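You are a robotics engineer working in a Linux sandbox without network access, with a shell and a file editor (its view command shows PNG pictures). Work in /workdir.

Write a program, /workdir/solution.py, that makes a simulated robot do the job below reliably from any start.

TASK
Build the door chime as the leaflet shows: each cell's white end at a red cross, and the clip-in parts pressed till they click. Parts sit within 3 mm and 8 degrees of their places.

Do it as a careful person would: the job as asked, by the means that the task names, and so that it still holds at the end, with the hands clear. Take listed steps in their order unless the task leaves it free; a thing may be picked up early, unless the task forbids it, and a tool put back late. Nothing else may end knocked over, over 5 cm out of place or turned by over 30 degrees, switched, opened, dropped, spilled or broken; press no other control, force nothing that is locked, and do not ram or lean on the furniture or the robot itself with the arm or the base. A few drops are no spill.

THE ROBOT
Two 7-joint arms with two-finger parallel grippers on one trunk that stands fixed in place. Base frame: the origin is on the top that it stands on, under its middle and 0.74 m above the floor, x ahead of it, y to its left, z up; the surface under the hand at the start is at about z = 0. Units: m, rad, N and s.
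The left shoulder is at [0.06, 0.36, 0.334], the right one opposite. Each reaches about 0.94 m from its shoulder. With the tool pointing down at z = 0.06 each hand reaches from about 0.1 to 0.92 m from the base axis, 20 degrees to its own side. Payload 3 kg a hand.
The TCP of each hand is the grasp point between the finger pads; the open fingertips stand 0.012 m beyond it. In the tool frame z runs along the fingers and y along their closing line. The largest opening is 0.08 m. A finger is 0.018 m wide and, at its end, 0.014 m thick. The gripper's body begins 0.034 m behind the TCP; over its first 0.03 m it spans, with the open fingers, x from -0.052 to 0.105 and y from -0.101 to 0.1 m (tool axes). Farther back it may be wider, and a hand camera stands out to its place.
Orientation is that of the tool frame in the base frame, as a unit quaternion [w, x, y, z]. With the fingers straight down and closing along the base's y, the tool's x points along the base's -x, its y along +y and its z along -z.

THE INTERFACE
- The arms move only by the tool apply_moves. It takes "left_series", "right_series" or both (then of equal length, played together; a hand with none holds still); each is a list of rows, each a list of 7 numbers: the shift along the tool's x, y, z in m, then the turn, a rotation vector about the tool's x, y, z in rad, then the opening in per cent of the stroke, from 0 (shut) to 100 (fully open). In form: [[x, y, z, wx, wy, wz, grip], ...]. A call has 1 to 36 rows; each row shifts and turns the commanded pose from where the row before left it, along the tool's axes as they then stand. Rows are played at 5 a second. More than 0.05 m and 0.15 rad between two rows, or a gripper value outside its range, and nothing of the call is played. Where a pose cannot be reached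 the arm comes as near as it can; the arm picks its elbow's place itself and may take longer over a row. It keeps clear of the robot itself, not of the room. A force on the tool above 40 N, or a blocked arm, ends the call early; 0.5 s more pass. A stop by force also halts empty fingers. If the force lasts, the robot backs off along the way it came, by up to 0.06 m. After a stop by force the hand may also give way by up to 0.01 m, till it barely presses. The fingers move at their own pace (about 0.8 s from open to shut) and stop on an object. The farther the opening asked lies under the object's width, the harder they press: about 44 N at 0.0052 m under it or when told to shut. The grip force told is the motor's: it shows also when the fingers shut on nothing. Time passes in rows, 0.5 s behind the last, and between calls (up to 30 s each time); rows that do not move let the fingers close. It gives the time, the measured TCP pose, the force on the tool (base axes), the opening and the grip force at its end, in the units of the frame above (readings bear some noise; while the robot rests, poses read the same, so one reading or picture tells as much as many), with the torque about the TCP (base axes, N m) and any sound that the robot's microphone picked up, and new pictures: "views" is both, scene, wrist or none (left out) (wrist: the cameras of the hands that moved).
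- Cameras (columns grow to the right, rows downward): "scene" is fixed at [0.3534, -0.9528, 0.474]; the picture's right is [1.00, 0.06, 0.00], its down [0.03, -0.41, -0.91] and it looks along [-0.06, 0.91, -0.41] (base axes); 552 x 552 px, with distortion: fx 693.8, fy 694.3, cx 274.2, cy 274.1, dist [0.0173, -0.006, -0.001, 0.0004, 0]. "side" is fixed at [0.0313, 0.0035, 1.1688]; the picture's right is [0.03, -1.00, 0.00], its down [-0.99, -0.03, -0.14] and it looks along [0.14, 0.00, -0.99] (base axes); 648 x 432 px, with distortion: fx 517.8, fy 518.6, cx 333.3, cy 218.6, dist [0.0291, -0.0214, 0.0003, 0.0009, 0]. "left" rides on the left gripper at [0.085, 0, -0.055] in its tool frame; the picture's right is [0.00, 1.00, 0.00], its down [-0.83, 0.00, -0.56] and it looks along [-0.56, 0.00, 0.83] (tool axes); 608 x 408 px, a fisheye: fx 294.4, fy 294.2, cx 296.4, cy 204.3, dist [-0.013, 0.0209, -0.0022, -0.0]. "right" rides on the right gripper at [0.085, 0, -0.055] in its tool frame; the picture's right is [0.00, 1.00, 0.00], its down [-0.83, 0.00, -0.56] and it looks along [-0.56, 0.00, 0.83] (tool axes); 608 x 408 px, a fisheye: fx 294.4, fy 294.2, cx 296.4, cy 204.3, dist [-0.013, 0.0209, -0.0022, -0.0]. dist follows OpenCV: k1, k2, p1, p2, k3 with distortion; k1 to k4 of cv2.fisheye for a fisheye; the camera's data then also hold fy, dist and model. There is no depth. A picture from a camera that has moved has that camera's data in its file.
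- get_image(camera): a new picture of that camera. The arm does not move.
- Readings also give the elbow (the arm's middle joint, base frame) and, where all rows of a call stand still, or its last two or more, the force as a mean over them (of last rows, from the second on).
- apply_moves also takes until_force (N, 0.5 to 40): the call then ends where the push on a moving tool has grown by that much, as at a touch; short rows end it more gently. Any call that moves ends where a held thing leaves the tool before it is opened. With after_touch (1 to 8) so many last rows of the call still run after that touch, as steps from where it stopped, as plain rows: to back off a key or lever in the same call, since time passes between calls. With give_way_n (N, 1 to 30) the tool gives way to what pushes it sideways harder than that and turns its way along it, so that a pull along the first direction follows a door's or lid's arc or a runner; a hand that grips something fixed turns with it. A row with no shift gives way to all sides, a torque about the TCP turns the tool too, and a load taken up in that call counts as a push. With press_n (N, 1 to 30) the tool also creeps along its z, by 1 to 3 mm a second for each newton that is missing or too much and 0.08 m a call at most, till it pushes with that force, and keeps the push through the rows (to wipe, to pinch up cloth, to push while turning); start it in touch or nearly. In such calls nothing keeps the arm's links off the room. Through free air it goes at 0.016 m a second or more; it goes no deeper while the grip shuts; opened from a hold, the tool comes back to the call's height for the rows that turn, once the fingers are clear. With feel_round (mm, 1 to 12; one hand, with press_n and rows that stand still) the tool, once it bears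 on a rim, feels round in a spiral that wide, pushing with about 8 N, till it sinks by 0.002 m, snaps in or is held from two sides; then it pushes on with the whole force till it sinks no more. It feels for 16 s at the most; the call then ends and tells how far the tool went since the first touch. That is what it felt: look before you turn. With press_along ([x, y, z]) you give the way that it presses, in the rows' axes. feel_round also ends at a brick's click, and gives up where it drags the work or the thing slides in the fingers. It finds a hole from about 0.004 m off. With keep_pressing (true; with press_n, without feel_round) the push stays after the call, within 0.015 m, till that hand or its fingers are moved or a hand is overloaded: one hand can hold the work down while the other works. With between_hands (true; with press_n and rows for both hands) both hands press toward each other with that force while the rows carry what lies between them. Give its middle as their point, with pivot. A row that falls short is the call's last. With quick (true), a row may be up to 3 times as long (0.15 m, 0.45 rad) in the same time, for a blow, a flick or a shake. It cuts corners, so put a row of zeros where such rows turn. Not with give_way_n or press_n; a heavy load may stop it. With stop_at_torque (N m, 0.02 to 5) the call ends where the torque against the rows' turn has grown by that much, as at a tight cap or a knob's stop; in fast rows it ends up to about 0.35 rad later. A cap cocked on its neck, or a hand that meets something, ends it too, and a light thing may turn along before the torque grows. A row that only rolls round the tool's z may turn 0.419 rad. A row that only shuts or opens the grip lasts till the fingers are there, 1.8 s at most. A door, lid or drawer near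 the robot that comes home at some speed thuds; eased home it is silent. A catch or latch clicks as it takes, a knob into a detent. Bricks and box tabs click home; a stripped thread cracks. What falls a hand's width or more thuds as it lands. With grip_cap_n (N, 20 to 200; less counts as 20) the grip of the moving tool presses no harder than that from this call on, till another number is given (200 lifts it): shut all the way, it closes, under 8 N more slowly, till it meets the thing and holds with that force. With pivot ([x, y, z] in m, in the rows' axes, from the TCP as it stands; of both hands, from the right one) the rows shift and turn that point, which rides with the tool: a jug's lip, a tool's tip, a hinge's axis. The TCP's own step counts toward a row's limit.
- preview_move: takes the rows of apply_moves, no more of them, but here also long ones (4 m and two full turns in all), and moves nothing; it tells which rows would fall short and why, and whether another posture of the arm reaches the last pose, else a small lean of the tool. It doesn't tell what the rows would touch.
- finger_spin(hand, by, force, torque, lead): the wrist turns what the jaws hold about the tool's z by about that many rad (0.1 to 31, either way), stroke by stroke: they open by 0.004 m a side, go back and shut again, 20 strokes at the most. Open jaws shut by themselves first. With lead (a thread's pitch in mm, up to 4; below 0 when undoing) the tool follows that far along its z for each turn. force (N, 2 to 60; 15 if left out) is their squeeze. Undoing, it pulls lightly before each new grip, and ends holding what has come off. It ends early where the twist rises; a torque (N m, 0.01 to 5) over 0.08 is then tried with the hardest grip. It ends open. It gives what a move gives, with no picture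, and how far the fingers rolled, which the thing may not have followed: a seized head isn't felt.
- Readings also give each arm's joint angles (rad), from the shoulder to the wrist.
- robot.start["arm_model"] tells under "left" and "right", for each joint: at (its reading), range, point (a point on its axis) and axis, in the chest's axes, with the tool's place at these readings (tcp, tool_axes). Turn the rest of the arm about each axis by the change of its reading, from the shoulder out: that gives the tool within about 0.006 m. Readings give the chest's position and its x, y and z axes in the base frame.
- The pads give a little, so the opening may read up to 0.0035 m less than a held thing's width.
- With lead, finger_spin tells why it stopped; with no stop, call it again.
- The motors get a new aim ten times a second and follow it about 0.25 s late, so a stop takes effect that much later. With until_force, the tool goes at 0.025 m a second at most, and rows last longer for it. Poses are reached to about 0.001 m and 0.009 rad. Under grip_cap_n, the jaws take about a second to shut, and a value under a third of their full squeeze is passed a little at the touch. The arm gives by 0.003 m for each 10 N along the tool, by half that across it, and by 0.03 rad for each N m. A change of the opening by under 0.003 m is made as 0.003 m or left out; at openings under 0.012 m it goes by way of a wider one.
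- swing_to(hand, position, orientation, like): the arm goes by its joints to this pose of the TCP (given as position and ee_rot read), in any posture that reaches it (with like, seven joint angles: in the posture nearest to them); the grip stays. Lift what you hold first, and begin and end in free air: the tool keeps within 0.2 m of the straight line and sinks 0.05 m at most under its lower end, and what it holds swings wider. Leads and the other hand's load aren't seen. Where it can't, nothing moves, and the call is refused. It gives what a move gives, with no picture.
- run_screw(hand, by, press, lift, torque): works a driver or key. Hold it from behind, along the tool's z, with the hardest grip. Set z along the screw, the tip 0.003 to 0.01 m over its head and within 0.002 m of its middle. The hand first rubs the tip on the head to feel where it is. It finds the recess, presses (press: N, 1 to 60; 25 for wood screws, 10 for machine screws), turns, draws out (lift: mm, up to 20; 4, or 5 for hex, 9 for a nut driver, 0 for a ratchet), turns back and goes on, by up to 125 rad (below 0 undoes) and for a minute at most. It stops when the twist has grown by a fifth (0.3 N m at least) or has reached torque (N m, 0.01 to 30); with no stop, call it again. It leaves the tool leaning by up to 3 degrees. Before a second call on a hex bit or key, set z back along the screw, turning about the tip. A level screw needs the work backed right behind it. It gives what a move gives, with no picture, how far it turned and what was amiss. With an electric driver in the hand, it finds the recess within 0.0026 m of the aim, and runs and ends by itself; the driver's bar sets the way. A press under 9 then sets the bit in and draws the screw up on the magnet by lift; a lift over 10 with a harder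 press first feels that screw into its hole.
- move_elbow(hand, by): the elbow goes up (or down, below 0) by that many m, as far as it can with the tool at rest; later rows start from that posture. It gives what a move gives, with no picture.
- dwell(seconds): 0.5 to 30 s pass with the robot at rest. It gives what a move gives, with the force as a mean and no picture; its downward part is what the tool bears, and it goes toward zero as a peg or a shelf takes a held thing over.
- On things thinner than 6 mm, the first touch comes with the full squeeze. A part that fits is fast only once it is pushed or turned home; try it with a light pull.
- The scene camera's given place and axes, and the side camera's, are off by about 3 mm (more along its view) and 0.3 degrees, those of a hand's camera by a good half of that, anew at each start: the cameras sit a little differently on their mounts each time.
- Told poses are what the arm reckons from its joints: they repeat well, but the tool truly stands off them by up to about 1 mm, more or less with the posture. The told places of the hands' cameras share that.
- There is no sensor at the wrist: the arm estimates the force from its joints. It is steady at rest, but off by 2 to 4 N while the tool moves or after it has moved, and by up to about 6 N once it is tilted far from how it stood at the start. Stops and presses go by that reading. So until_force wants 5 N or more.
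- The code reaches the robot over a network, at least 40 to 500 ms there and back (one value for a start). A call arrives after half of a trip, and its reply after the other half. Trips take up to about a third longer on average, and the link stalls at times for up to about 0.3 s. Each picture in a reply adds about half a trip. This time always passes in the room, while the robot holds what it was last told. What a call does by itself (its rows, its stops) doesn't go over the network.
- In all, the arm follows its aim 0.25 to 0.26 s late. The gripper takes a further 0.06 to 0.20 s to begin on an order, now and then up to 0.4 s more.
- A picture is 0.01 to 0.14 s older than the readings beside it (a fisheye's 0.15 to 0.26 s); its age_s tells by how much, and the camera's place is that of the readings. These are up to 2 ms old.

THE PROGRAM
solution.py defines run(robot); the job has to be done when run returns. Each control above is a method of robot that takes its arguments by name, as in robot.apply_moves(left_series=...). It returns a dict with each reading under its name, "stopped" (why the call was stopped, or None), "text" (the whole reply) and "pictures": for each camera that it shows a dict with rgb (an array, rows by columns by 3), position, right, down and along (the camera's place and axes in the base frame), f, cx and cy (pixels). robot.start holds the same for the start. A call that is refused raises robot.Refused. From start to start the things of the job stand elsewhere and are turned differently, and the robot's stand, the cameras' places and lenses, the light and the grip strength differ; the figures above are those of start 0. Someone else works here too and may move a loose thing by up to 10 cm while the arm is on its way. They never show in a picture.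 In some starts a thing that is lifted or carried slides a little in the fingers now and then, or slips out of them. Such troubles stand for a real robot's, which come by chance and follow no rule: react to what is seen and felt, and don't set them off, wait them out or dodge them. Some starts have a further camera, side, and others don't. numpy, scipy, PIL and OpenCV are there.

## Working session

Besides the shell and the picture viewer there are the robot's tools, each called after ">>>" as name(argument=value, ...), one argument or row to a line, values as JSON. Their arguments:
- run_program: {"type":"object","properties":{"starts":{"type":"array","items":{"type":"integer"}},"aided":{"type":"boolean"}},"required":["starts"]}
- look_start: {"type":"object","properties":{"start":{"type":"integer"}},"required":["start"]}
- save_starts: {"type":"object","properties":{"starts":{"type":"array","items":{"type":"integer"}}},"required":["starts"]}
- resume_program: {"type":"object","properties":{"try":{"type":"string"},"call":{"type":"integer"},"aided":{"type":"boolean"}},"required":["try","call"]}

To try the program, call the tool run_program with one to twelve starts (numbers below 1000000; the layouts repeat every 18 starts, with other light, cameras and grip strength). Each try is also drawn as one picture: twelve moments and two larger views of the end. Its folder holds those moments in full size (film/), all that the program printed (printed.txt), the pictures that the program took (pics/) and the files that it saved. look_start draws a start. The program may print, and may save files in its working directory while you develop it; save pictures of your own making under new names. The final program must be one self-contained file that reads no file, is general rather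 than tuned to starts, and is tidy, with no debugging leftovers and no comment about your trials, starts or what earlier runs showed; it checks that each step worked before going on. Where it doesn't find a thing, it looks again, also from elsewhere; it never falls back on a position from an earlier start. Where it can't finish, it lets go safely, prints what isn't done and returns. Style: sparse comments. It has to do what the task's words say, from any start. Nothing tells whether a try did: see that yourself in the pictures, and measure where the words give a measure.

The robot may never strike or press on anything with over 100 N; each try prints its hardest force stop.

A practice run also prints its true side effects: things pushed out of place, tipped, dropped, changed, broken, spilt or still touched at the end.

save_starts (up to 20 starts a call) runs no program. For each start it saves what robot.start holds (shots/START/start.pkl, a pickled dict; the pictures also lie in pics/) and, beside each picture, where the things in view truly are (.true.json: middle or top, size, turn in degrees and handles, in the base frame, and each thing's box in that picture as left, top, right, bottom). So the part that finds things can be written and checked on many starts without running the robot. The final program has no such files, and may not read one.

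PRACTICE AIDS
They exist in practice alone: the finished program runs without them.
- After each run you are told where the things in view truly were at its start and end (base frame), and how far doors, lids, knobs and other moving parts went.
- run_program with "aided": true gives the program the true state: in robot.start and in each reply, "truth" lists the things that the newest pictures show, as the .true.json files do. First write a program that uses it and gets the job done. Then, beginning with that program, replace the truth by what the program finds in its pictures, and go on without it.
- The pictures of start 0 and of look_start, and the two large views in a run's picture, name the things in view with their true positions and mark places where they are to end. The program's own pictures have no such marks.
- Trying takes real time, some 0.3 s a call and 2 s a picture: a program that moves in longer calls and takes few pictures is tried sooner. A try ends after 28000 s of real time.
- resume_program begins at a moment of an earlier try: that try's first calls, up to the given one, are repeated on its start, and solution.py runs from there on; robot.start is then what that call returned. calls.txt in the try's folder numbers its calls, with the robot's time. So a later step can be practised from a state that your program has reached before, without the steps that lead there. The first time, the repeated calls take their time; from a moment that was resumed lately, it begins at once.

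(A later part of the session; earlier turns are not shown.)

```bash
cd /workdir && cat src/h_bench.py src/c_view.py
```

```text
# ---------------------------------------------------------------- what is where

class Part:
    """A loose part. checked: seen from close by; sigma: how its pose may vary; in_hand: its pose in the holding tool's frame."""

    def __init__(self, kind, pose, sigma=ON_TABLE):
        self.kind, self.pose, self.sigma = kind, pose, sigma
        self.checked, self.in_hand, self.setbacks = False, None, 0

    @property
    def centre(self):
        return apply(self.pose, self.kind.centre)

    def distance(self, place):
        return bulk_box(self.kind.shape, self.pose).distances(place[None]).min()


def bulk_box(shape, pose, margin=0.0):
    return Boxes.around([(shape.corners.min(0), shape.corners.max(0))], pose, margin)


def leaflet_boxes(pose):
    """The leaflet's sloping front, its back, and the wall behind the table; before it is found, wherever these may be."""
    if pose is None:
        return Boxes.around([((0.42, -2, 0), (1.5, 2, 0.27)), ((0.69, -2, 0), (1.5, 2, 2))])
    slope = pose @ frame(axes=rot(np.arctan2(265, 145) * EX))
    return (Boxes.around([((-0.21, 0, -0.05), (0.21, 0.302, 0))], slope)
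            + Boxes.around([((-0.21, 0.06, 0), (0.21, 0.195, 0.1)), ((-0.21, 0.1, 0), (0.21, 0.195, 0.17))], pose)
            + Boxes.around([((0.11, -2, 0), (0.5, 2, 2))], frame(apply(pose, (0, 0.0965, 0)))))


def holder_boxes(part):
    """The tray under a cell, or the rack under a bar."""
    if part.kind is CELL:
        return Boxes.around([((-0.045, -0.02, -TRAY_FLOOR), (0.045, 0.02, 0.006))], part.pose)
    return Boxes.around([((x - 0.009, -0.027, -RACK_FLOOR), (x + 0.009, 0.027, 0.007)) for x in (0.05, -0.05)], part.pose)


class Bench:
    """All that is known about the things on the table."""

    def __init__(self, robot):
        self.arms = [Arm(robot, side) for side in ("left", "right")]
        self.plate = self.leaflet = self.free = self.last_aim = None
        self.last_seen = {}
        self.loose, self.seated, self.holders = [], [], []
        self.clutter = [Boxes.around([((0.1, -2, 0), (1.5, 2, 0.06))])]

    def built(self):
        return [] if self.plate is None else [(PLATE, self.plate)] + [(kind.shape, self.plate @ seat) for kind, seat in self.seated]

    def scene(self, without=None):
        """The (shape, pose) of each known thing."""
        things = self.built() + [(part.kind.shape, part.pose) for part in self.loose if part is not without]
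        things += [(arm.held.kind.shape, arm.pose @ arm.held.in_hand) for arm in self.arms if arm.held and arm.held is not without]
        return things + ([] if self.leaflet is None else [(LEAFLET, self.leaflet)])

    def room(self, arm, without=None, planning=False):
        detail = bulk = sum(self.holders + self.clutter, Boxes.around([]))
        things = [(shape, pose, 0.0) for shape, pose in self.built()]
        things += [(part.kind.shape, part.pose, (1 if part.checked else 3) * MM) for part in self.loose if part is not without]
        for shape, pose, margin in things:
            detail, bulk = detail + Boxes.around(shape.bounds, pose, margin), bulk + bulk_box(shape, pose, margin)
        other = self.other(arm)
        return Room(arm.chain, detail, bulk, leaflet_boxes(self.leaflet), other.chain.links(other.parking if planning else other.angles), planning)

    def other(self, arm):
        return self.arms[1 - self.arms.index(arm)]

    def arms_for(self, place):
        """The arms, the one that works more easily at that place first."""
        return sorted(self.arms, key=lambda arm: arm.strain(place) + 0.08 * arm.parked())

    def spots(self, room, near):
        """Free places on the table at which to put a part down, the handiest first."""
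        clearance = room.bulk.distances(self.free + 0.02 * EZ).min(1)
        strain = np.min([arm.strain(self.free) for arm in self.arms], 0)
        cramped = np.maximum(0.2 - TRUNK.distances(self.free + 0.02 * EZ).min(1), 0)
        costs = 0.4 * np.linalg.norm(self.free - near, axis=1) + strain + 3 * cramped - 3 * np.minimum(clearance, 0.13)
        spots = []
        for index in np.argsort(costs):
            if clearance[index] > 0.06 and len(spots) < 6 and all(np.linalg.norm(self.free[index] - spot) > 0.12 for spot in spots):
                spots.append(self.free[index])
        return spots

    def missing(self):
        """The kinds of which fewer parts are known than the chime has."""
        known = [part.kind for part in self.loose + [arm.held for arm in self.arms if arm.held]] + [kind for kind, _ in self.seated]
        return [kind for kind, count in KIT.items() if known.count(kind) < count]

    def clearances(self, places, parts=()):
        """How far places on the table are from the robot, the leaflet, the plate and those parts; 0 if out of reach."""
        boxes = TRUNK + leaflet_boxes(self.leaflet) + bulk_box(PLATE, self.plate)
        boxes = sum([bulk_box(part.kind.shape, part.pose) for part in parts], boxes)
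        near = (np.linalg.norm(places - self.plate[:3, 3], axis=-1) < 0.8) & (places[..., 0] > 0.03)
        clearances = np.zeros(near.shape)
        for box in range(len(boxes.centres)):
            distances = boxes[[box]].distances(places[near] * [1, 1, 0] + 0.01 * EZ)[:, 0]
            clearances[near] = np.minimum(clearances[near], distances) if box else distances
        return clearances

    def chart_table(self, views):
        """Finds the parts, what holds them, the other things that stand about, and the free places."""
        self.clutter = []
        self.notice_bars(views)
        self.notice(views)
        self.holders = [holder_boxes(part) for part in self.loose if part.kind in (CELL, *BARS)]
        chart = table_chart()
        wood, shown = bare(views, chart.points, [(LEAFLET, self.leaflet)])
        self.clutter = find_clutter(chart, shown & ~wood & (self.clearances(chart.points, self.loose) > 0.015))
        free = chart.morph(chart.morph(wood, cv2.MORPH_CLOSE, 0.024), cv2.MORPH_ERODE, 0.1)
        free &= (np.linalg.norm(chart.points - self.plate[:3, 3], axis=-1) < 0.62) & (chart.points[..., 0] > 0.1)
        self.free = chart.points[::10, ::10][free[::10, ::10]]

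    def notice_bars(self, views):
        for kind in set(BARS) & set(self.missing()):
            chart = table_chart(RACK_FLOOR + 2 * kind.body[2])
            allowed = (self.clearances(chart.points) > 0.02) & (np.linalg.norm(chart.points - self.plate[:3, 3], axis=-1) < 0.65)
            pose, score = find_bar(views, kind, chart, np.arange(0, 180, 1.5), [(LEAFLET, self.leaflet)], allowed)
            if score > 0.35:
                self.loose.append(Part(kind, pose))

    def gone(self, view, part):
        points = apply(part.pose, part.kind.centre + part.kind.body * (np.indices((5, 5, 5)).reshape(3, -1).T - 2) / 3)
        sights, pixels = points - view.pose[:3, 3], view.project(points)
        depth, behind, _ = view.render(unit(sights), self.scene(part))
        seen = view.covers(pixels) & (behind != UNKNOWN) & (depth > np.linalg.norm(sights, axis=1))
        columns, rows = np.round(pixels[seen]).astype(int).T
        return seen.mean() > 0.7 and np.linalg.norm(sights[0]) < 0.45 and np.mean(view.paints[rows, columns] == part.kind.paint) < 0.04

    def supports(self, kind, place):
        """The heights at which a part may lie there, each with how level it then lies."""
        foot = place[None] * [1, 1, 0]
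        if bulk_box(PLATE, self.plate).distances(foot).min() == 0:
            return [(floor, ASKEW) for floor in (2 * MM, PLATE_TOP + 3 * MM, PLATE_TOP + 15 * MM, PLATE_TOP + 30 * MM)]
        in_tray = kind is CELL and (not self.holders or any(holder.distances(foot).min() == 0 for holder in self.holders))
        return [(TRAY_FLOOR * in_tray, ON_TABLE), (4 * MM, ASKEW)]

    def recognise(self, views, paint, place, without=None):
        """The sighting of a part of that paint which explains the views best, or None."""
        sightings = []
        for kind in [kind for kind in KIT if kind.paint == paint]:
            for floor, sigma in self.supports(kind, place):
                if not any(sighting.kind is kind and sighting.quality > 0.7 for sighting in sightings):
                    sight = place - views[-1].pose[:3, 3]
                    sighting = identify(views, kind, place + sight * (floor + 0.015 - place[2]) / sight[2], self.scene(without), floor, sigma)
                    sightings += [sighting] if sighting and sighting.good() else []
        return max(sightings, key=lambda sighting: sighting.worth, default=None)

    def notice(self, views, anything=False):
        """Forgets the parts that the views show to be gone, and adds those that they show anew: the missing ones, or any."""
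        def wanted():
            return [kind for kind in (KIT if anything else self.missing()) if kind not in BARS]
        self.loose = [part for part in self.loose if part.kind in BARS or not any(self.gone(view, part) for view in views)]
        hints, tried = [], []
        for view in views if wanted() else []:
            expected = view.expected(self.scene())
            hints += [(distance, place, kind.paint, view) for kind in wanted() for distance, place in blobs(view, kind, expected)]
        for distance, place, paint, view in sorted(hints, key=lambda hint: (hint[2] == GREY, hint[0])):
            taken = [TRUNK] + [bulk_box(part.kind.shape, part.pose, 7 * MM) for part in self.loose if paint in (part.kind.paint, GREY)]
            taken += self.clutter if distance > 0.25 else []
            if (paint not in [kind.paint for kind in wanted()] or np.linalg.norm(place - self.plate[:3, 3]) > 0.7
                    or any(boxes.distances(place[None]).min() < 5 * MM for boxes in taken)
                    or any(seen is view and np.linalg.norm(place - other) < 0.01 for other, seen in tried)):
                continue
            tried.append((place, view))
            sighting = self.recognise([view], paint, place)
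            if sighting:
                self.loose.append(Part(sighting.kind, sighting.pose, sighting.sigma))


# ---------------------------------------------------------------- pictures

FIXED = 1e-6


def tone(colours):
    """Log colour with the brightness played down, so that shade counts less than paint."""
    logs = np.log(np.maximum(colours, 0) + 14)
    return logs - 0.55 * logs.mean(-1, keepdims=True)


def paint_cost(colours, paint):
    """How unlike the paint the colours are, allowing for any shade from a bright top to a dim side."""
    top, side = tone(SHADES[paint, 0]), tone(SHADES[paint, 1])
    away, run = tone(colours) - top, side - top
    share = np.clip(np.sum(away * run, -1) / (np.sum(run ** 2, -1) + 1e-9), -0.4, 1.4)
    return np.where(paint == UNKNOWN, 0.3, np.linalg.norm(away - share[..., None] * run, axis=-1))


@functools.cache
def paint_table():
    """The likeliest paint for each colour, in steps of four."""
    colours = np.indices((64, 64, 64)).transpose(1, 2, 3, 0) * 4 + 1.5
    return np.argmin([paint_cost(colours, paint) for paint in range(len(PAINTS))], 0).astype(np.uint8)


def balanced(image):
    red, green, blue = np.log(image[::4, ::4].reshape(-1, 3) + 1).T
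    wood = (green > 3.8) & (np.abs(red - green - 0.27) < 0.2) & (np.abs(green - blue - 0.5) < 0.25)
    if wood.sum() < 200:
        return image
    return image * (SHADES[WOOD, 0] / np.median(image[::4, ::4].reshape(-1, 3)[wood], 0)).astype(np.float32)


class View:
    """One picture from a hand's fisheye camera."""

    def __init__(self, picture, tool, opening, mount):
        self.image = balanced(picture["rgb"].astype(np.float32))
        self.focal = np.array([picture["f"], picture["fy"]])
        self.centre = np.array([picture["cx"], picture["cy"]])
        self.dist = np.array(picture["dist"], float)
        self.tool, self.hand, self.mount = tool, hand_shape(opening), mount

    @property
    def pose(self):
        return self.tool @ self.mount

    def paints(self):
        """The paint that each pixel seems to have."""
        colours = np.clip(cv2.GaussianBlur(self.image, (0, 0), 0.8), 0, 255).astype(int) // 4
        return paint_table()[colours[..., 0], colours[..., 1], colours[..., 2]]

    def wood(self):
        red, green, blue = np.log(cv2.GaussianBlur(self.image, (0, 0), 0.8) + 1).transpose(2, 0, 1)
        wood = (np.abs(red - green - 0.29) < 0.14) & (np.abs(green - blue + 0.4 * green - 2.5) < 0.21)
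        return cv2.morphologyEx(wood.astype(np.float32), cv2.MORPH_OPEN, np.ones((5, 5), np.uint8))

    def expected(self, scene):
        """The paint that the scene would show at each pixel."""
        height, width = self.image.shape[:2]
        pixels = np.stack(np.meshgrid(np.arange(1, width, 4) + 0.5, np.arange(1, height, 4) + 0.5), -1)
        paints = self.render(self.rays(pixels.reshape(-1, 2)), scene)[1].reshape(pixels.shape[:2]) * self.covers(pixels)
        return cv2.resize(paints.astype(np.uint8), (width, height), interpolation=cv2.INTER_NEAREST)

    def bend(self, angle):
        return angle * np.polyval(np.r_[self.dist[::-1], 1], angle ** 2)

    def project(self, points):
        local = apply(inverse(self.pose), points)
        radius = np.linalg.norm(local[..., :2], axis=-1) + 1e-12
        scale = self.bend(np.arctan2(radius, local[..., 2])) / radius
        return self.centre + self.focal * local[..., :2] * scale[..., None]

    def rays(self, pixels):
        flat = (pixels - self.centre) / self.focal
        radius = np.linalg.norm(flat, axis=-1) + 1e-12
        angle = radius.copy()
        for _ in range(4):
            angle -= self.bend(angle) - radius
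        return np.concatenate([flat * (np.sin(angle) / radius)[..., None], np.cos(angle)[..., None]], -1) @ self.pose[:3, :3].T

    def covers(self, pixels, border=3):
        size = np.array(self.image.shape[1::-1])
        return (np.all((pixels > border) & (pixels < size - 1 - border), -1)
                & (np.linalg.norm((pixels - self.centre) / self.focal, axis=-1) < 1.0))

    def sample(self, pixels, image=None):
        grid = pixels.astype(np.float32).reshape(len(pixels), -1, 2)
        colours = cv2.remap(self.image if image is None else image, grid, None, cv2.INTER_CUBIC, borderMode=cv2.BORDER_REPLICATE)
        return colours.reshape(*pixels.shape[:-1], -1)

    def render(self, rays, scene):
        """Depth, paint and colour of what each ray meets: the table, the hand, or one of the scene's (shape, pose)."""
        origin = self.pose[:3, 3]
        depth = origin[2] / np.maximum(-rays[:, 2], 1e-6)
        paint, rise = np.where(depth < 1.0, WOOD, UNKNOWN), np.ones(len(rays))
        for shape, pose in scene + [(self.hand, self.tool)]:
            reach, face = shape.cast(apply(inverse(pose), origin), rays @ pose[:3, :3])
            nearer = reach < depth + 8 * MM * (paint == WOOD)
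            depth[nearer], paint[nearer], rise[nearer] = reach[nearer], shape.paint[face[nearer]], shape.planes[face[nearer], :3] @ pose[2, :3]
        return depth, paint, shaded(paint, rise)

    def render_over(self, rays, shape, pose, behind):
        """Draws one more shape into a rendering; also tells which rays meet it."""
        depth, paint, colour = behind
        reach, face = shape.cast(apply(inverse(pose), self.pose[:3, 3]), rays @ pose[:3, :3])
        met = reach < depth + np.where(paint == UNKNOWN, 0, 4 * MM)
        own = shaded(shape.paint[face], shape.planes[face, :3] @ pose[2, :3])
        return np.where(met, reach, np.inf), np.where(met, shape.paint[face], paint), np.where(met[:, None], own, colour), met


def shaded(paint, rise):
    return SHADES[paint, 1] + (SHADES[paint, 0] - SHADES[paint, 1]) * np.clip(rise, 0, 1)[:, None]


class Outline:
    """The edges of a shape that a view should show, and where the picture has them."""

    def __init__(self, view, shape, pose, others, spacing=4.0):
        self.view = view
        origin = view.pose[:3, 3]
        pixel = np.linalg.norm(apply(pose, shape.middle) - origin) / view.focal[0]
        points, runs = shape.edge_points(spacing * pixel)
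        keep = view.covers(view.project(apply(pose, points)), 6)
        points, runs = points[keep], runs[keep]
        rays = apply(pose, points) - origin
        across = unit(np.cross(runs @ pose[:3, :3].T, rays))
        behind = view.render(unit(rays), others)
        sides = [view.render_over(unit(rays + across * side * 2e-5), shape, pose, behind) for side in (1, -1)]
        (depth_a, paint_a, colour_a, met_a), (depth_b, paint_b, colour_b, met_b) = sides
        inward = across @ pose[:3, :3] * (1.0 * met_a - met_b)[:, None]
        points = points + inward * shape.bevel * np.median(np.abs(inward), 1, keepdims=True)
        contrast = tone(colour_a) - tone(colour_b)
        keep = np.abs(np.minimum(depth_a, depth_b) - np.linalg.norm(rays, axis=1)) < 1.2 * MM
        keep &= (np.linalg.norm(contrast, axis=1) > 0.2) & (paint_a != UNKNOWN) & (paint_b != UNKNOWN)
        self.points, self.fold, self.contrast = points[keep], (paint_a == paint_b)[keep], unit(contrast[keep])
        self.own_side, self.own_paint = met_a[keep], np.where(met_a, paint_a, paint_b)[keep]
        here = apply(pose, self.points)
        run = unit(view.project(here + runs[keep] @ pose[:3, :3].T * 1e-4) - view.project(here))
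        self.normals = run[:, ::-1] * [1, -1]
        self.normals *= np.sign(np.sum(self.normals * (view.project(here + across[keep] * 1e-4) - view.project(here)), 1))[:, None]

    def search(self, pose, reach):
        """Looks along each normal, up to reach pixels, for the strongest step of the expected kind."""
        start = self.view.project(apply(pose, self.points))
        self.found, self.strength = start, np.zeros(len(start))
        if not len(start):
            return
        offsets = np.arange(-reach - 2.5, reach + 2.6, 0.5)
        line = start[:, None] + self.normals[:, None] * offsets[:, None]
        run = self.normals[:, None, ::-1] * [1, -1]
        colours = sum(self.view.sample(line + run * side) for side in (-1, 0, 1)) / 3
        inside = np.where(self.own_side[:, None, None], colours[:, 8:], colours[:, :-8])
        offsets, tones, colours = offsets[4:-4], tone(colours), colours[:, 2:-2]
        change, broad = tones[:, 6:-2] - tones[:, 2:-6], tones[:, 8:] - tones[:, :-8]
        likeness = np.clip(np.einsum("snkc,nc->snk", unit(np.array([change, broad])), self.contrast).max(0) * 2, 0, 1)
        likeness *= np.clip(2 - paint_cost(inside, self.own_paint[:, None]) / 0.35, 0, 1)
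        light = 130 * (np.maximum(colours, 0) / 130) ** 1.5
        slope = np.linalg.norm(light[:, 4:] - light[:, :-4], axis=2)
        middle = slope[:, 1:-1]
        peak = (middle >= slope[:, :-2]) & (middle > slope[:, 2:])
        worth = peak * np.sqrt(middle * np.linalg.norm(change, axis=2)[:, 1:-1]) * likeness[:, 1:-1]
        best = np.argmax(worth * np.exp(-0.5 * (offsets[1:-1] / reach) ** 2), 1)
        rows = np.arange(len(best))
        before, top, after = (slope[rows, best + k] for k in range(3))
        offset = offsets[best + 1] + 0.25 * (after - before) / np.maximum(2 * top - before - after, 1e-6) * (worth[rows, best] > 0)
        self.found = start + self.normals * offset[:, None]
        self.strength = np.clip((worth[rows, best] - 0.4) / 1.6, 0, 1) * np.where(self.fold, 0.5, 1)

    def misfit(self, pose):
        return np.sum((self.view.project(apply(pose, self.points)) - self.found) * self.normals, 1)


def robust_step(misfits, count, weights, scale, pull, sigma):
    """One Gauss-Newton step for misfits(step) in pixels; pull +- sigma is what the step should be otherwise."""
    now = misfits(np.zeros(count))
    slopes = np.stack([(misfits(step) - now) / 1e-5 for step in np.eye(count) * 1e-5], 1)
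    step = np.zeros(count)
    for _ in range(4):
        weight = weights / (1 + ((now + slopes @ step) / scale) ** 2) ** 2 / scale ** 2
        normal = slopes.T @ (slopes * weight[:, None]) + np.diag(sigma ** -2.0)
        step = np.linalg.solve(normal, pull / sigma ** 2 - slopes.T @ (weight * now))
    return step


def outlines_of(views, pieces, pose, others):
    """The outlines of a thing made of (shape, seat) pieces, with their points in the thing's own frame."""
    placed = [(shape, pose @ seat) for shape, seat in pieces]
    for view, (index, (shape, seat)) in itertools.product(views, enumerate(pieces)):
        outline = Outline(view, *placed[index], others + placed[:index] + placed[index + 1:])
        outline.points = apply(seat, outline.points)
        yield outline


def fit(views, shape, pose, others, sigma, reaches=(6, 3, 2), axes=np.eye(3), riders=()):
    """Refines a pose on the pictures' edges. sigma: how far it may shift along and turn about the given axes.

    Returns the pose, and the share of the expected edges that the pictures show."""
    start, basis, sigma = pose, np.kron(np.eye(2), axes), np.array(sigma, float)
    for reach in reaches:
        outlines = list(outlines_of(views, [(shape, np.eye(4)), *riders], pose, others))
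        for _ in range(2):
            for outline in outlines:
                outline.search(pose, reach)
            weights = np.concatenate([outline.strength for outline in outlines])
            if len(weights) < 8:
                return pose, 0.0

            def misfits(step):
                return np.concatenate([outline.misfit(nudged(pose, basis @ step)) for outline in outlines])
            pull = basis.T @ step_between(pose, start)
            pose = nudged(pose, basis @ robust_step(misfits, 6, weights, reach / 2, pull, sigma))
    plain = ~np.concatenate([outline.fold for outline in outlines])
    shown = (np.abs(misfits(np.zeros(6))) < 1) * np.minimum(2 * weights, 1)
    return pose, float(shown[plain].sum() / max(plain.sum(), 8))


def calibrate(views, plate, others):
    """Fits the camera's place on its hand, and the plate's place and turn, to views of the plate from several sides."""
    mount, moved = views[0].mount, np.zeros(9)
    sigma = np.array([5 * MM, 5 * MM, FIXED, FIXED, FIXED, 0.05] + 3 * [2 * MM])

    def misfits(step):
        for view in views:
            view.mount = shifted(mount, (moved + step)[6:])
        return np.concatenate([outline.misfit(nudged(plate, (moved + step)[:6])) for outline in outlines])

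    for reach in (8, 5, 3, 2):
        outlines = [Outline(view, PLATE, nudged(plate, moved[:6]), others, 8.0) for view in views]
        for outline in outlines:
            outline.search(nudged(plate, moved[:6]), reach)
        moved = moved + robust_step(misfits, 9, np.concatenate([outline.strength for outline in outlines]), reach / 2, -moved, sigma)
        misfits(np.zeros(9))
    return views[0].mount, nudged(plate, moved[:6])


def bar_end(view, kind, pose):
    """How far along the tool's x a held bar's end lies beyond where the pose has it; None if no end shows."""
    ends = apply(inverse(view.tool) @ pose, np.outer((1, -1), kind.body[0] * EX) + 2 * kind.centre)
    offsets = np.arange(-14, 14, 0.1) * MM
    points = ends[ends[:, 0].argmax()] + offsets[:, None, None] * EX + np.outer((-0.5, 0, 0.5), EY) * MM
    tones = tone(view.sample(view.project(apply(view.tool, points))).mean(1))
    change = np.linalg.norm(tones[6:] - tones[:-6], axis=1)
    first = np.argmax(change > max(0.3 * change.max(), 0.1))
    return offsets[first + 3 + change[first:first + 6].argmax()] if change.max() > 0.1 and first else None
```

```bash
cd /workdir && cat src/b_models.py src/c_wfind.py src/c_xchart.py
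```

```text
# ---------------------------------------------------------------- the kit and the hand (sizes in mm)

# Each paint as seen on a top face and on a side face, with the picture balanced on the table's wood.
COLOURS = {
    "unknown": ((128, 128, 128), (128, 128, 128)), "wood": ((170, 130, 80), (95, 68, 34)),
    "mat": ((45, 85, 65), (28, 50, 35)), "white": ((225, 215, 192), (135, 116, 90)),
    "grey": ((86, 88, 90), (42, 32, 25)), "black": ((34, 31, 32), (27, 18, 7)),
    "red": ((188, 58, 24), (102, 26, 3)), "green": ((37, 123, 54), (21, 62, 11)),
    "yellow": ((218, 167, 18), (146, 104, 3)), "blue": ((27, 83, 163), (24, 45, 82)),
    "copper": ((185, 84, 17), (118, 48, 3)), "brass": ((200, 150, 25), (120, 75, 12)),
    "steel": ((175, 165, 160), (108, 78, 34)),
}
PAINTS = list(COLOURS)
UNKNOWN, WOOD, MAT, WHITE, GREY = range(5)
SHADES = np.array(list(COLOURS.values()), float)
CAMERA = frame((0.085, 0, -0.055), rot(-34.3 * DEG * EY) @ rot(90 * DEG * EZ))
FINGERTIP = 12.3 * MM
PLATE_TOP = 7 * MM
RACK_FLOOR, TRAY_FLOOR = 6 * MM, 4 * MM


def pocket(u, v, half_u, half_v, rim=6.0, lined=True):
    prisms = []
    for side in (1, -1):
        profile = [(0, 0), (2.6, 0), (2.6, rim), (1.5, rim), (0, rim - 1.5)]
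        prisms.append(Prism([(v + side * (half_v + out), z) for out, z in profile], 0, about(half_u + 2.6, u), "white"))
        prisms.append(Prism([(z, u + side * (half_u + out)) for out, z in profile], 1, about(half_v + 2.6, v), "white"))
    return prisms + lined * [block(about(half_u, u), about(half_v, v), (0, rim - 1.5), "grey", solid=False)]


def plate_shape():
    arc = [(112 + 8 * np.cos(angle), 84 + 8 * np.sin(angle)) for angle in np.radians([0, 30, 60, 90])]
    half = arc + [(-x, y) for x, y in arc[::-1]]
    prisms = [Prism(half + [(-x, -y) for x, y in half], 2, (-3, 0), "white"),
              block(about(142), about(107), (-7, -5), "mat", traced=False, solid=False),
              block(about(7, 83), about(4.6), (0, 27), "white"), block(about(4, 83), about(2.5), (27, 36), "white")]
    for u, v, half_u, half_v in [(-79, 0, 12, 30), (-27, 0, 12, 30), (19, 0, 7, 24), (0, 77, 31, 10), (0, -77, 42, 10)]:
        prisms += pocket(u, v, half_u + 0.3, half_v + 0.3)
    for side in (1, -1):
        prisms += pocket(side * 46.9, 50, 8.3, 9.3) + pocket(side * 55.2, -50, 8.3, 9.3) + pocket(83, side * 21, 25.5, 13.3, 9.0, False)
        prisms += [block(about(3, side * u), about(5, v), (0, 18), "white") for u, v in ((89, 50), (104, -50))]
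        prisms += [block(about(0.5, 83 + end), about(5, side * 21), (8, 18), "steel", traced=False) for end in (26.4, -26.4)]
        for u, half_u, half_v, paint in ((15, 6.9, 1.8, "red"), (15, 1.8, 6.9, "red"), (-15, 6, 1.8, "black")):
            prisms.append(block(about(half_u, 83 + side * u), about(half_v, side * 21), (0, 0.05), paint, solid=False))
    return Shape(prisms)


def hand_shape(opening):
    """The hand with some margin, as it hides things from its own camera."""
    half = opening / 2 / MM
    prisms = [block(about(27), about(104), (-110, -32), "unknown")]
    for side in (1, -1):
        prisms.append(block(about(10.5), (side * (half - 1), side * (half + 15)), (-6.5, 14), "unknown"))
        shank = [(side * (half + y), z) for y, z in ((2, -5), (16, 2), (29, -24), (29, -34), (8, -34))]
        prisms.append(Prism(shank, 0, about(12), "unknown"))
    return Shape(prisms)


class Kind:
    """A sort of part. Its origin is the middle of its underside as it sits in the chime.

    body: the half sizes of the box in which the fingers take it; rests: the axes that may point up, the likeliest
    first; seat_grip: the closing axis and the height of the grasp point for putting it in; let_go: how far above
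    its seat it is released."""

    def __init__(self, name, prisms, paint, body, rests, seat_grip, bevel=0.0, reversible=True, clips=True, let_go=0.0):
        self.name, self.shape, self.paint, self.clips = name, Shape(prisms, bevel), PAINTS.index(paint), clips
        self.body = np.array(body) * MM
        self.centre = self.body[2] * EZ
        self.rests, self.seat_axis, self.seat_height = rests, seat_grip[0], seat_grip[1] * MM
        self.let_go = let_go * MM
        self.top = max(high[2] for low, high in self.shape.bounds if low[1] < 14 * MM and high[1] > -14 * MM)
        self.twins = [np.eye(4)] + reversible * [frame(axes=yawed(np.pi))]

    def resting(self, up, yaw, place, floor=0.0):
        """Its pose with that axis up and its centre over the place."""
        along = EX if abs(up[0]) < 0.5 else EY
        axes = yawed(yaw, np.array([along, np.cross(up, along), up]))
        height = floor + self.centre @ up - (self.shape.corners @ up).min()
        return frame(np.r_[place[:2], height] - axes @ self.centre, axes)


def resonator(name, half):
    prisms = [block(about(half), about(10), (0, 34), "grey"), rod(1, (22, 0), 7.5, about(10.05), "black", solid=False)]
    return Kind(name, prisms, "grey", (half, 10, 17), (EY, EZ, EX, -EZ), (1, 26), 0.85)


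def tone_bar(name, half, paint):
    return Kind(name, [block(about(half), about(1.5), (0, 26), paint)], paint, (half, 1.5, 13), (EZ, EY), (1, 30), clips=False, let_go=6)


COIL = Kind("coil", [block(about(12), about(30), (0, 6.6), "black"), rod(1, (20, 0), 11.4, about(22), "copper"),
                     block(about(11.8), (22, 26), (6.6, 32.5), "black"), block(about(11.8), (-26, -22), (6.6, 32.5), "black"),
                     rod(1, (20, 0), 2.3, about(42), "steel", 8, traced=False)],
            "copper", (12, 26, 16.25), (EX, EZ, -EZ), (0, 24))
TERMINAL = Kind("terminal block", [block(about(7), about(24), (0, 20), "green")]
                + [rod(2, (0, y), 3.7, (20, 22), "steel", 10, traced=False) for y in (-15, 0, 15)],
                "green", (7, 24, 11), (EX, EZ, -EZ, EY), (0, 20.5), 0.5)
CELL = Kind("cell", [rod(0, (0, 13), 13, (-24.6, 11.5), "blue", 24), rod(0, (0, 13), 13, (11.5, 24.3), "white", 24)],
            "blue", (25, 13, 13), (EZ, EX, -EX), (0, 32), 0.5, reversible=False, clips=False)
STRAP = Kind("strap", [block(about(9), (side * 2.8, side * 32), (0, 12), "yellow") for side in (1, -1)]
             + [block((side * 4.3, side * 9), about(2.8), (0, 12), "yellow") for side in (1, -1)],
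             "yellow", (9, 32, 6), (EZ, EX, EY), (0, 14.5), 0.4)
MOUNT = Kind("bar mount", [block(about(8), about(9), (0, 11), "red")]
             + [Prism([(side * y, z) for y, z in ((1.75, 11), (9, 11), (9, 23), (3.75, 23), (1.75, 21))], 0, about(8), "red")
                for side in (1, -1)],
             "red", (8, 9, 11.5), (EX, EZ, EY, -EZ), (0, 21))
SHORT_RESONATOR, LONG_RESONATOR = resonator("short resonator", 31), resonator("long resonator", 42)
SHORT_BAR, LONG_BAR = tone_bar("short tone bar", 85, "steel"), tone_bar("long tone bar", 100, "brass")
BARS = (SHORT_BAR, LONG_BAR)
PLATE = plate_shape()
LEAFLET = Shape([Prism([(0, 0), (193, 0), (145, 265)], 0, about(210), "unknown")])

# The leaflet's steps in order: the part, its place on the plate and its turn there.
STEPS = [(kind, frame(np.array(place) * MM, yawed(turn))) for kind, place, turn in [
    (COIL, (-79, 0, 0), 0), (COIL, (-27, 0, 0), 0), (TERMINAL, (19, 0, 0), 0),
    (CELL, (83, 21, 0), 0), (CELL, (83, -21, 0), np.pi), (STRAP, (83, 0, 27), 0),
    (LONG_RESONATOR, (0, -77, 0), 0), (SHORT_RESONATOR, (0, 77, 0), 0),
    (MOUNT, (55.2, -50, 0), 0), (MOUNT, (-55.2, -50, 0), 0), (MOUNT, (46.9, 50, 0), 0), (MOUNT, (-46.9, 50, 0), 0),
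    (LONG_BAR, (0, -50, 11), 0), (SHORT_BAR, (0, 50, 11), 0)]]
KIT = collections.Counter(kind for kind, _ in STEPS)


# ---------------------------------------------------------------- finding things

ON_TABLE = (8 * MM, 8 * MM, FIXED, FIXED, FIXED, 0.2)
ASKEW = (8 * MM, 8 * MM, 6 * MM, 0.3, 0.3, 0.3)


def blobs(view, kind, expected):
    """How far off, and where, a view has patches of a part's paint that are not expected there."""
    accounted = cv2.dilate(np.isin(expected, (UNKNOWN, kind.paint)).astype(np.uint8), np.ones((5, 5), np.uint8))
    mask = cv2.morphologyEx(((view.paints == kind.paint) & (accounted == 0)).astype(np.uint8), cv2.MORPH_OPEN, np.ones((3, 3), np.uint8))
    _, _, stats, centres = cv2.connectedComponentsWithStats(mask)
    places = []
    for area, ray in zip(stats[1:, cv2.CC_STAT_AREA], view.rays(centres[1:])):
        distance = (view.pose[2, 3] - 0.015) / max(-ray[2], 1e-3)
        faces = 4 * kind.body.prod() / kind.body
        if distance < 0.65 and 0.25 * faces.min() < area * (distance / view.focal[0]) ** 2 < 2.5 * faces.sum():
            places.append((distance, view.pose[:3, 3] + ray * distance))
    return places


class Patch:
    """A square of a view around a place, against which poses of a part are scored."""
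    SIZE = 64

    def __init__(self, view, kind, place, others):
        self.view, self.kind = view, kind
        sight = place - view.pose[:3, 3]
        across = unit(np.cross(sight, view.pose[:3, 1]))
        self.steps = np.array([across, np.cross(unit(sight), across)]) * (2.6 * kind.shape.radius + 0.016) / self.SIZE
        self.rays = unit(sight + (np.indices((self.SIZE, self.SIZE)).reshape(2, -1).T - self.SIZE / 2) @ self.steps)
        self.behind = view.render(self.rays, others)
        pixels = view.project(view.pose[:3, 3] + self.rays)
        colours = view.sample(pixels)
        self.seen = view.covers(pixels) & (self.behind[1] != UNKNOWN)
        cost = paint_cost(colours, self.behind[1])
        plain = self.seen & (cost < 0.12)
        light = np.median(colours[plain].sum(1) / self.behind[2][plain].sum(1)) if plain.sum() > 200 else 1.0
        self.tones = tone(colours / np.clip(light, 0.6, 1.3))
        self.background = np.minimum(cost, 0.4)

    def gains(self, colour):
        """For each pixel, how much better that colour explains it than what lies behind the part."""
        return self.seen * (self.background - np.minimum(np.linalg.norm(self.tones - tone(colour), axis=-1), 0.45) + 0.1)

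    def gain(self, pose):
        """The summed gain of the part in that pose, and the area that it covers (square m)."""
        _, _, colour, met = self.view.render_over(self.rays, self.kind.shape, pose, self.behind)
        return np.array([self.gains(colour)[met].sum(), self.seen[met].sum()]) * np.sum(self.steps[0] ** 2)

    def slide(self, poses):
        """Shifts each pose level to where it explains the most; returns the gains and the shifted poses."""
        shape, origin, size = self.kind.shape, self.view.pose[:3, 3], self.SIZE
        paints, rises = np.repeat(np.unique(shape.paint), 3), np.tile([0, 0.5, 1], len(np.unique(shape.paint)))
        spectra = np.fft.rfft2(self.gains(shaded(paints, rises)[:, None]).reshape(-1, size, size))
        shifts = (np.indices((size, size)).reshape(2, -1).T + size // 2) % size - size // 2
        found = []
        for pose in poses:
            depth, face = shape.cast(apply(inverse(pose), origin), self.rays @ pose[:3, :3])
            rise = np.round(2 * np.clip(shape.planes[face, :3] @ pose[2, :3], 0, 1)) / 2
            masks = np.isfinite(depth) & (shape.paint[face] == paints[:, None]) & (rise == rises[:, None])
            gains = np.fft.irfft2((spectra * np.fft.rfft2(masks.reshape(-1, size, size)).conj()).sum(0)).ravel()
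            best = np.argmax(np.where(np.linalg.norm(shifts, axis=1) < size / 4, gains, -np.inf))
            sight = apply(pose, self.kind.centre) - origin
            moved = sight + shifts[best] @ self.steps
            found.append((gains[best], shifted(pose, moved * sight[2] / moved[2] - sight)))
        return found


class Sighting:
    """A fitted pose of a part. worth: colour evidence; quality: share of edges found; lead: its lead over other poses."""

    def __init__(self, kind, pose, patches, others, sigma, reaches=(5, 3, 2)):
        self.kind, self.sigma = kind, sigma
        self.pose, self.quality = fit([patch.view for patch in patches], kind.shape, pose, others, sigma, reaches)
        gain, area = sum(patch.gain(self.pose) for patch in patches)
        self.match, self.worth, self.lead = gain / max(area, 1e-9), gain * (1 + self.quality), 1.0

    def good(self):
        return self.quality > 0.5 and self.match > (0.05 if self.quality > 0.7 else 0.12)


def turn_between(kind, first, second):
    """The least turn between two poses of a part, leaving out what its symmetry hides."""
    if kind is CELL:
        return np.arccos(np.clip(first[:3, 0] @ second[:3, 0], -1, 1))
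    if kind in (STRAP, SHORT_BAR, LONG_BAR):
        return np.arccos(np.clip(np.abs(np.sum(first[:3, :3] * second[:3, :3], 0)).min(), 0, 1))
    return min(gap(first @ twin, second)[1] for twin in kind.twins)


def identify(views, kind, place, others, floor=0.0, sigma=ON_TABLE, rests=None):
    """Tries every way in which the part can lie at that place; the last view leads."""
    patches = [Patch(view, kind, place, others) for view in views]
    guesses = []
    for up in rests or kind.rests:
        found = patches[-1].slide([kind.resting(up, yaw, place, floor) for yaw in np.arange(0, 360, 10) * DEG])
        gains = np.array([gain for gain, _ in found])
        guesses += [found[peak] for peak in np.flatnonzero((gains >= np.roll(gains, 1)) & (gains > np.roll(gains, -1)))]
    guesses.sort(key=lambda guess: -guess[0])
    sightings = []
    for gain, pose in guesses:
        if len(sightings) < 8 and gain > 0.6 * guesses[0][0] and all(turn_between(kind, pose, s.pose) > 0.3 for s in sightings):
            sightings.append(Sighting(kind, pose, patches, others, sigma))
    if not sightings:
        return None
    best = max(sightings, key=lambda sighting: sighting.worth)
    rivals = [sighting.worth for sighting in sightings if turn_between(kind, sighting.pose, best.pose) > 0.5]
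    best.lead = 1 - max(rivals, default=0) / max(best.worth, 1e-9)
    return best


# ---------------------------------------------------------------- the table from above

# The mix of red, green and blue in which a bar's top edge stands out from wood.
GLINTS = {SHORT_BAR: (-0.47, 0, 1), LONG_BAR: (0.5, 0.5, -1.8)}


def gather(views, images, points, scene=()):
    """What each view's image has at a grid of points, and whether the view shows them."""
    values, shown = [], []
    for view, image in zip(views, images):
        near = np.linalg.norm(points - view.pose[:3, 3], axis=-1) < 0.72
        pixels = np.full(near.shape + (2,), -9, np.float32)
        pixels[near] = view.project(points[near])
        values.append(cv2.remap(image.astype(np.float32), pixels, None, cv2.INTER_LINEAR))
        shown.append(cv2.remap(view.expected(list(scene)), pixels, None, cv2.INTER_NEAREST) != UNKNOWN)
    return np.array(values), np.array(shown)


def averaged(values, shown):
    return (np.sum(values * shown, 0) / np.maximum(shown.sum(0), 1)).astype(np.float32)


def bare(views, points, scene=()):
    """Whether some view sees the table's wood at the points, and whether any view shows them."""
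    wood, shown = gather(views, [view.wood for view in views], points, scene)
    return np.any((wood > 0.5) & shown, 0), shown.any(0)


class Chart:
    """A square in the x-y plane of a pose, in cells of that size."""

    def __init__(self, pose, half, cell):
        self.pose, self.cell, self.middle = pose, cell, round(half / cell)
        cells = np.indices(2 * [2 * self.middle + 1]).transpose(1, 2, 0)
        self.offsets, self.points = (cells - self.middle) * cell, self.places(cells)

    def places(self, cells, yaw=0.0):
        return apply(self.pose, (cells - self.middle) * self.cell @ yawed(yaw).T[:2])

    def morph(self, mask, operation, width):
        disc = cv2.getStructuringElement(cv2.MORPH_ELLIPSE, 2 * [round(width / self.cell / 2) * 2 + 1])
        return cv2.morphologyEx(mask.astype(np.uint8), operation, disc) > 0

    def over(self, values, x, y):
        """For each cell, the mean over a rectangle (mm) beside it."""
        spans = np.array([x, y]) * MM / self.cell
        size = np.round(np.ptp(spans, axis=1) / 2 - 0.01).astype(int) * 2 + 1
        return np.roll(cv2.blur(values, size[::-1].tolist()), -np.round(spans.mean(1)).astype(int), (0, 1))

    def search(self, layers, score, yaws):
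        """The best score of a pattern in the layers, and the pose at which it gets it."""
        found = []
        for yaw in np.radians(yaws):
            turn = cv2.getRotationMatrix2D((self.middle, self.middle), -yaw / DEG, 1)
            scores = score(*(cv2.warpAffine(layer.astype(np.float32), turn, layer.shape) for layer in layers))
            cell = np.array(np.unravel_index(scores.argmax(), scores.shape))
            found.append((scores.max(), frame(self.places(cell, yaw), self.pose[:3, :3] @ yawed(yaw))))
        return max(found, key=lambda option: option[0])


def table_chart(height=0.0):
    return Chart(frame((0.35, 0, height)), 0.9, 2 * MM)


def find_plate(views):
    """Finds the mat's green border, then the plate on it; its pockets tell which way round it lies."""
    chart = table_chart()

    def border(mat):
        return sum(chart.over(mat, about(140), about(6, 99 * side)) + chart.over(mat, about(10, 131 * side), about(105)) for side in (1, -1))
    green = averaged(*gather(views, [view.paints == MAT for view in views], chart.points))
    score, pose = chart.search([green], border, np.arange(0, 180, 3))
    views = sorted(views, key=lambda view: np.linalg.norm(view.pose[:3, 3] - pose[:3, 3]))[:4]
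    fits = [fit(views, PLATE, pose @ frame(PLATE_TOP * EZ, yawed(turn)), [], ON_TABLE, (8, 4, 2)) for turn in (0, np.pi)]
    pose, quality = max(fits, key=lambda option: option[1])
    return pose if score > 1.4 and quality > 0.35 else None


def find_leaflet(views):
    """Finds the leaflet's foot: a wide patch without wood that is pale along its front."""
    chart = table_chart()
    wood, _ = bare(views, chart.points)
    pale = averaged(*gather(views, [view.paints == WHITE for view in views], chart.points))

    def foot(wood, pale):
        sides = sum(chart.over(wood, about(9, 219 * side), (1, 30)) - chart.over(wood, about(9, 201 * side), (1, 30)) for side in (1, -1))
        return chart.over(pale - wood, about(209), (1, 15)) + chart.over(wood, about(209), (-15, -1)) + sides / 4
    score, pose = chart.search([wood, pale], foot, np.arange(-120, -60))
    return pose if score > 1.5 else None


def find_clutter(chart, strange):
    """A box around each patch of strange cells, somewhat higher than it is wide."""
    boxes = []
    count, labels = cv2.connectedComponents(chart.morph(strange, cv2.MORPH_OPEN, 0.016).astype(np.uint8))
    for label in range(1, count):
        middle, size, angle = cv2.minAreaRect(chart.points[labels == label][:, :2].astype(np.float32))
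        half = np.array(size) / 2 + 4 * MM
        boxes.append(Boxes.around([((*-half, 0), (*half, min(3 * half.min(), 0.15)))], frame((*middle, 0), yawed(angle * DEG))))
    return boxes


def find_bar(views, kind, chart, yaws, scene, allowed=True):
    """Finds the top edge of a bar in the chart's plane; also tells how much of its length shows."""
    glints, shown = gather(views, [view.image @ GLINTS[kind] for view in views], chart.points, scene)
    flank = 3 + 3 * chart.cell / MM

    def edge(glint, known):
        beside = np.maximum(*(chart.over(glint, about(0.5), about(1, flank * side)) for side in (1, -1)))
        ridge = np.tanh(np.maximum(chart.over(glint, about(0.5), about(1)) - beside, 0) / 20) - 0.25
        return chart.over(ridge * (chart.over(known, about(1), about(flank + 1)) > 0.99), about(kind.body[0] / MM), about(0.5)) / 0.75
    score, pose = chart.search([averaged(glints, shown), shown.any(0) & allowed], edge, yaws)
    return pose @ frame(-2 * kind.centre), score
```

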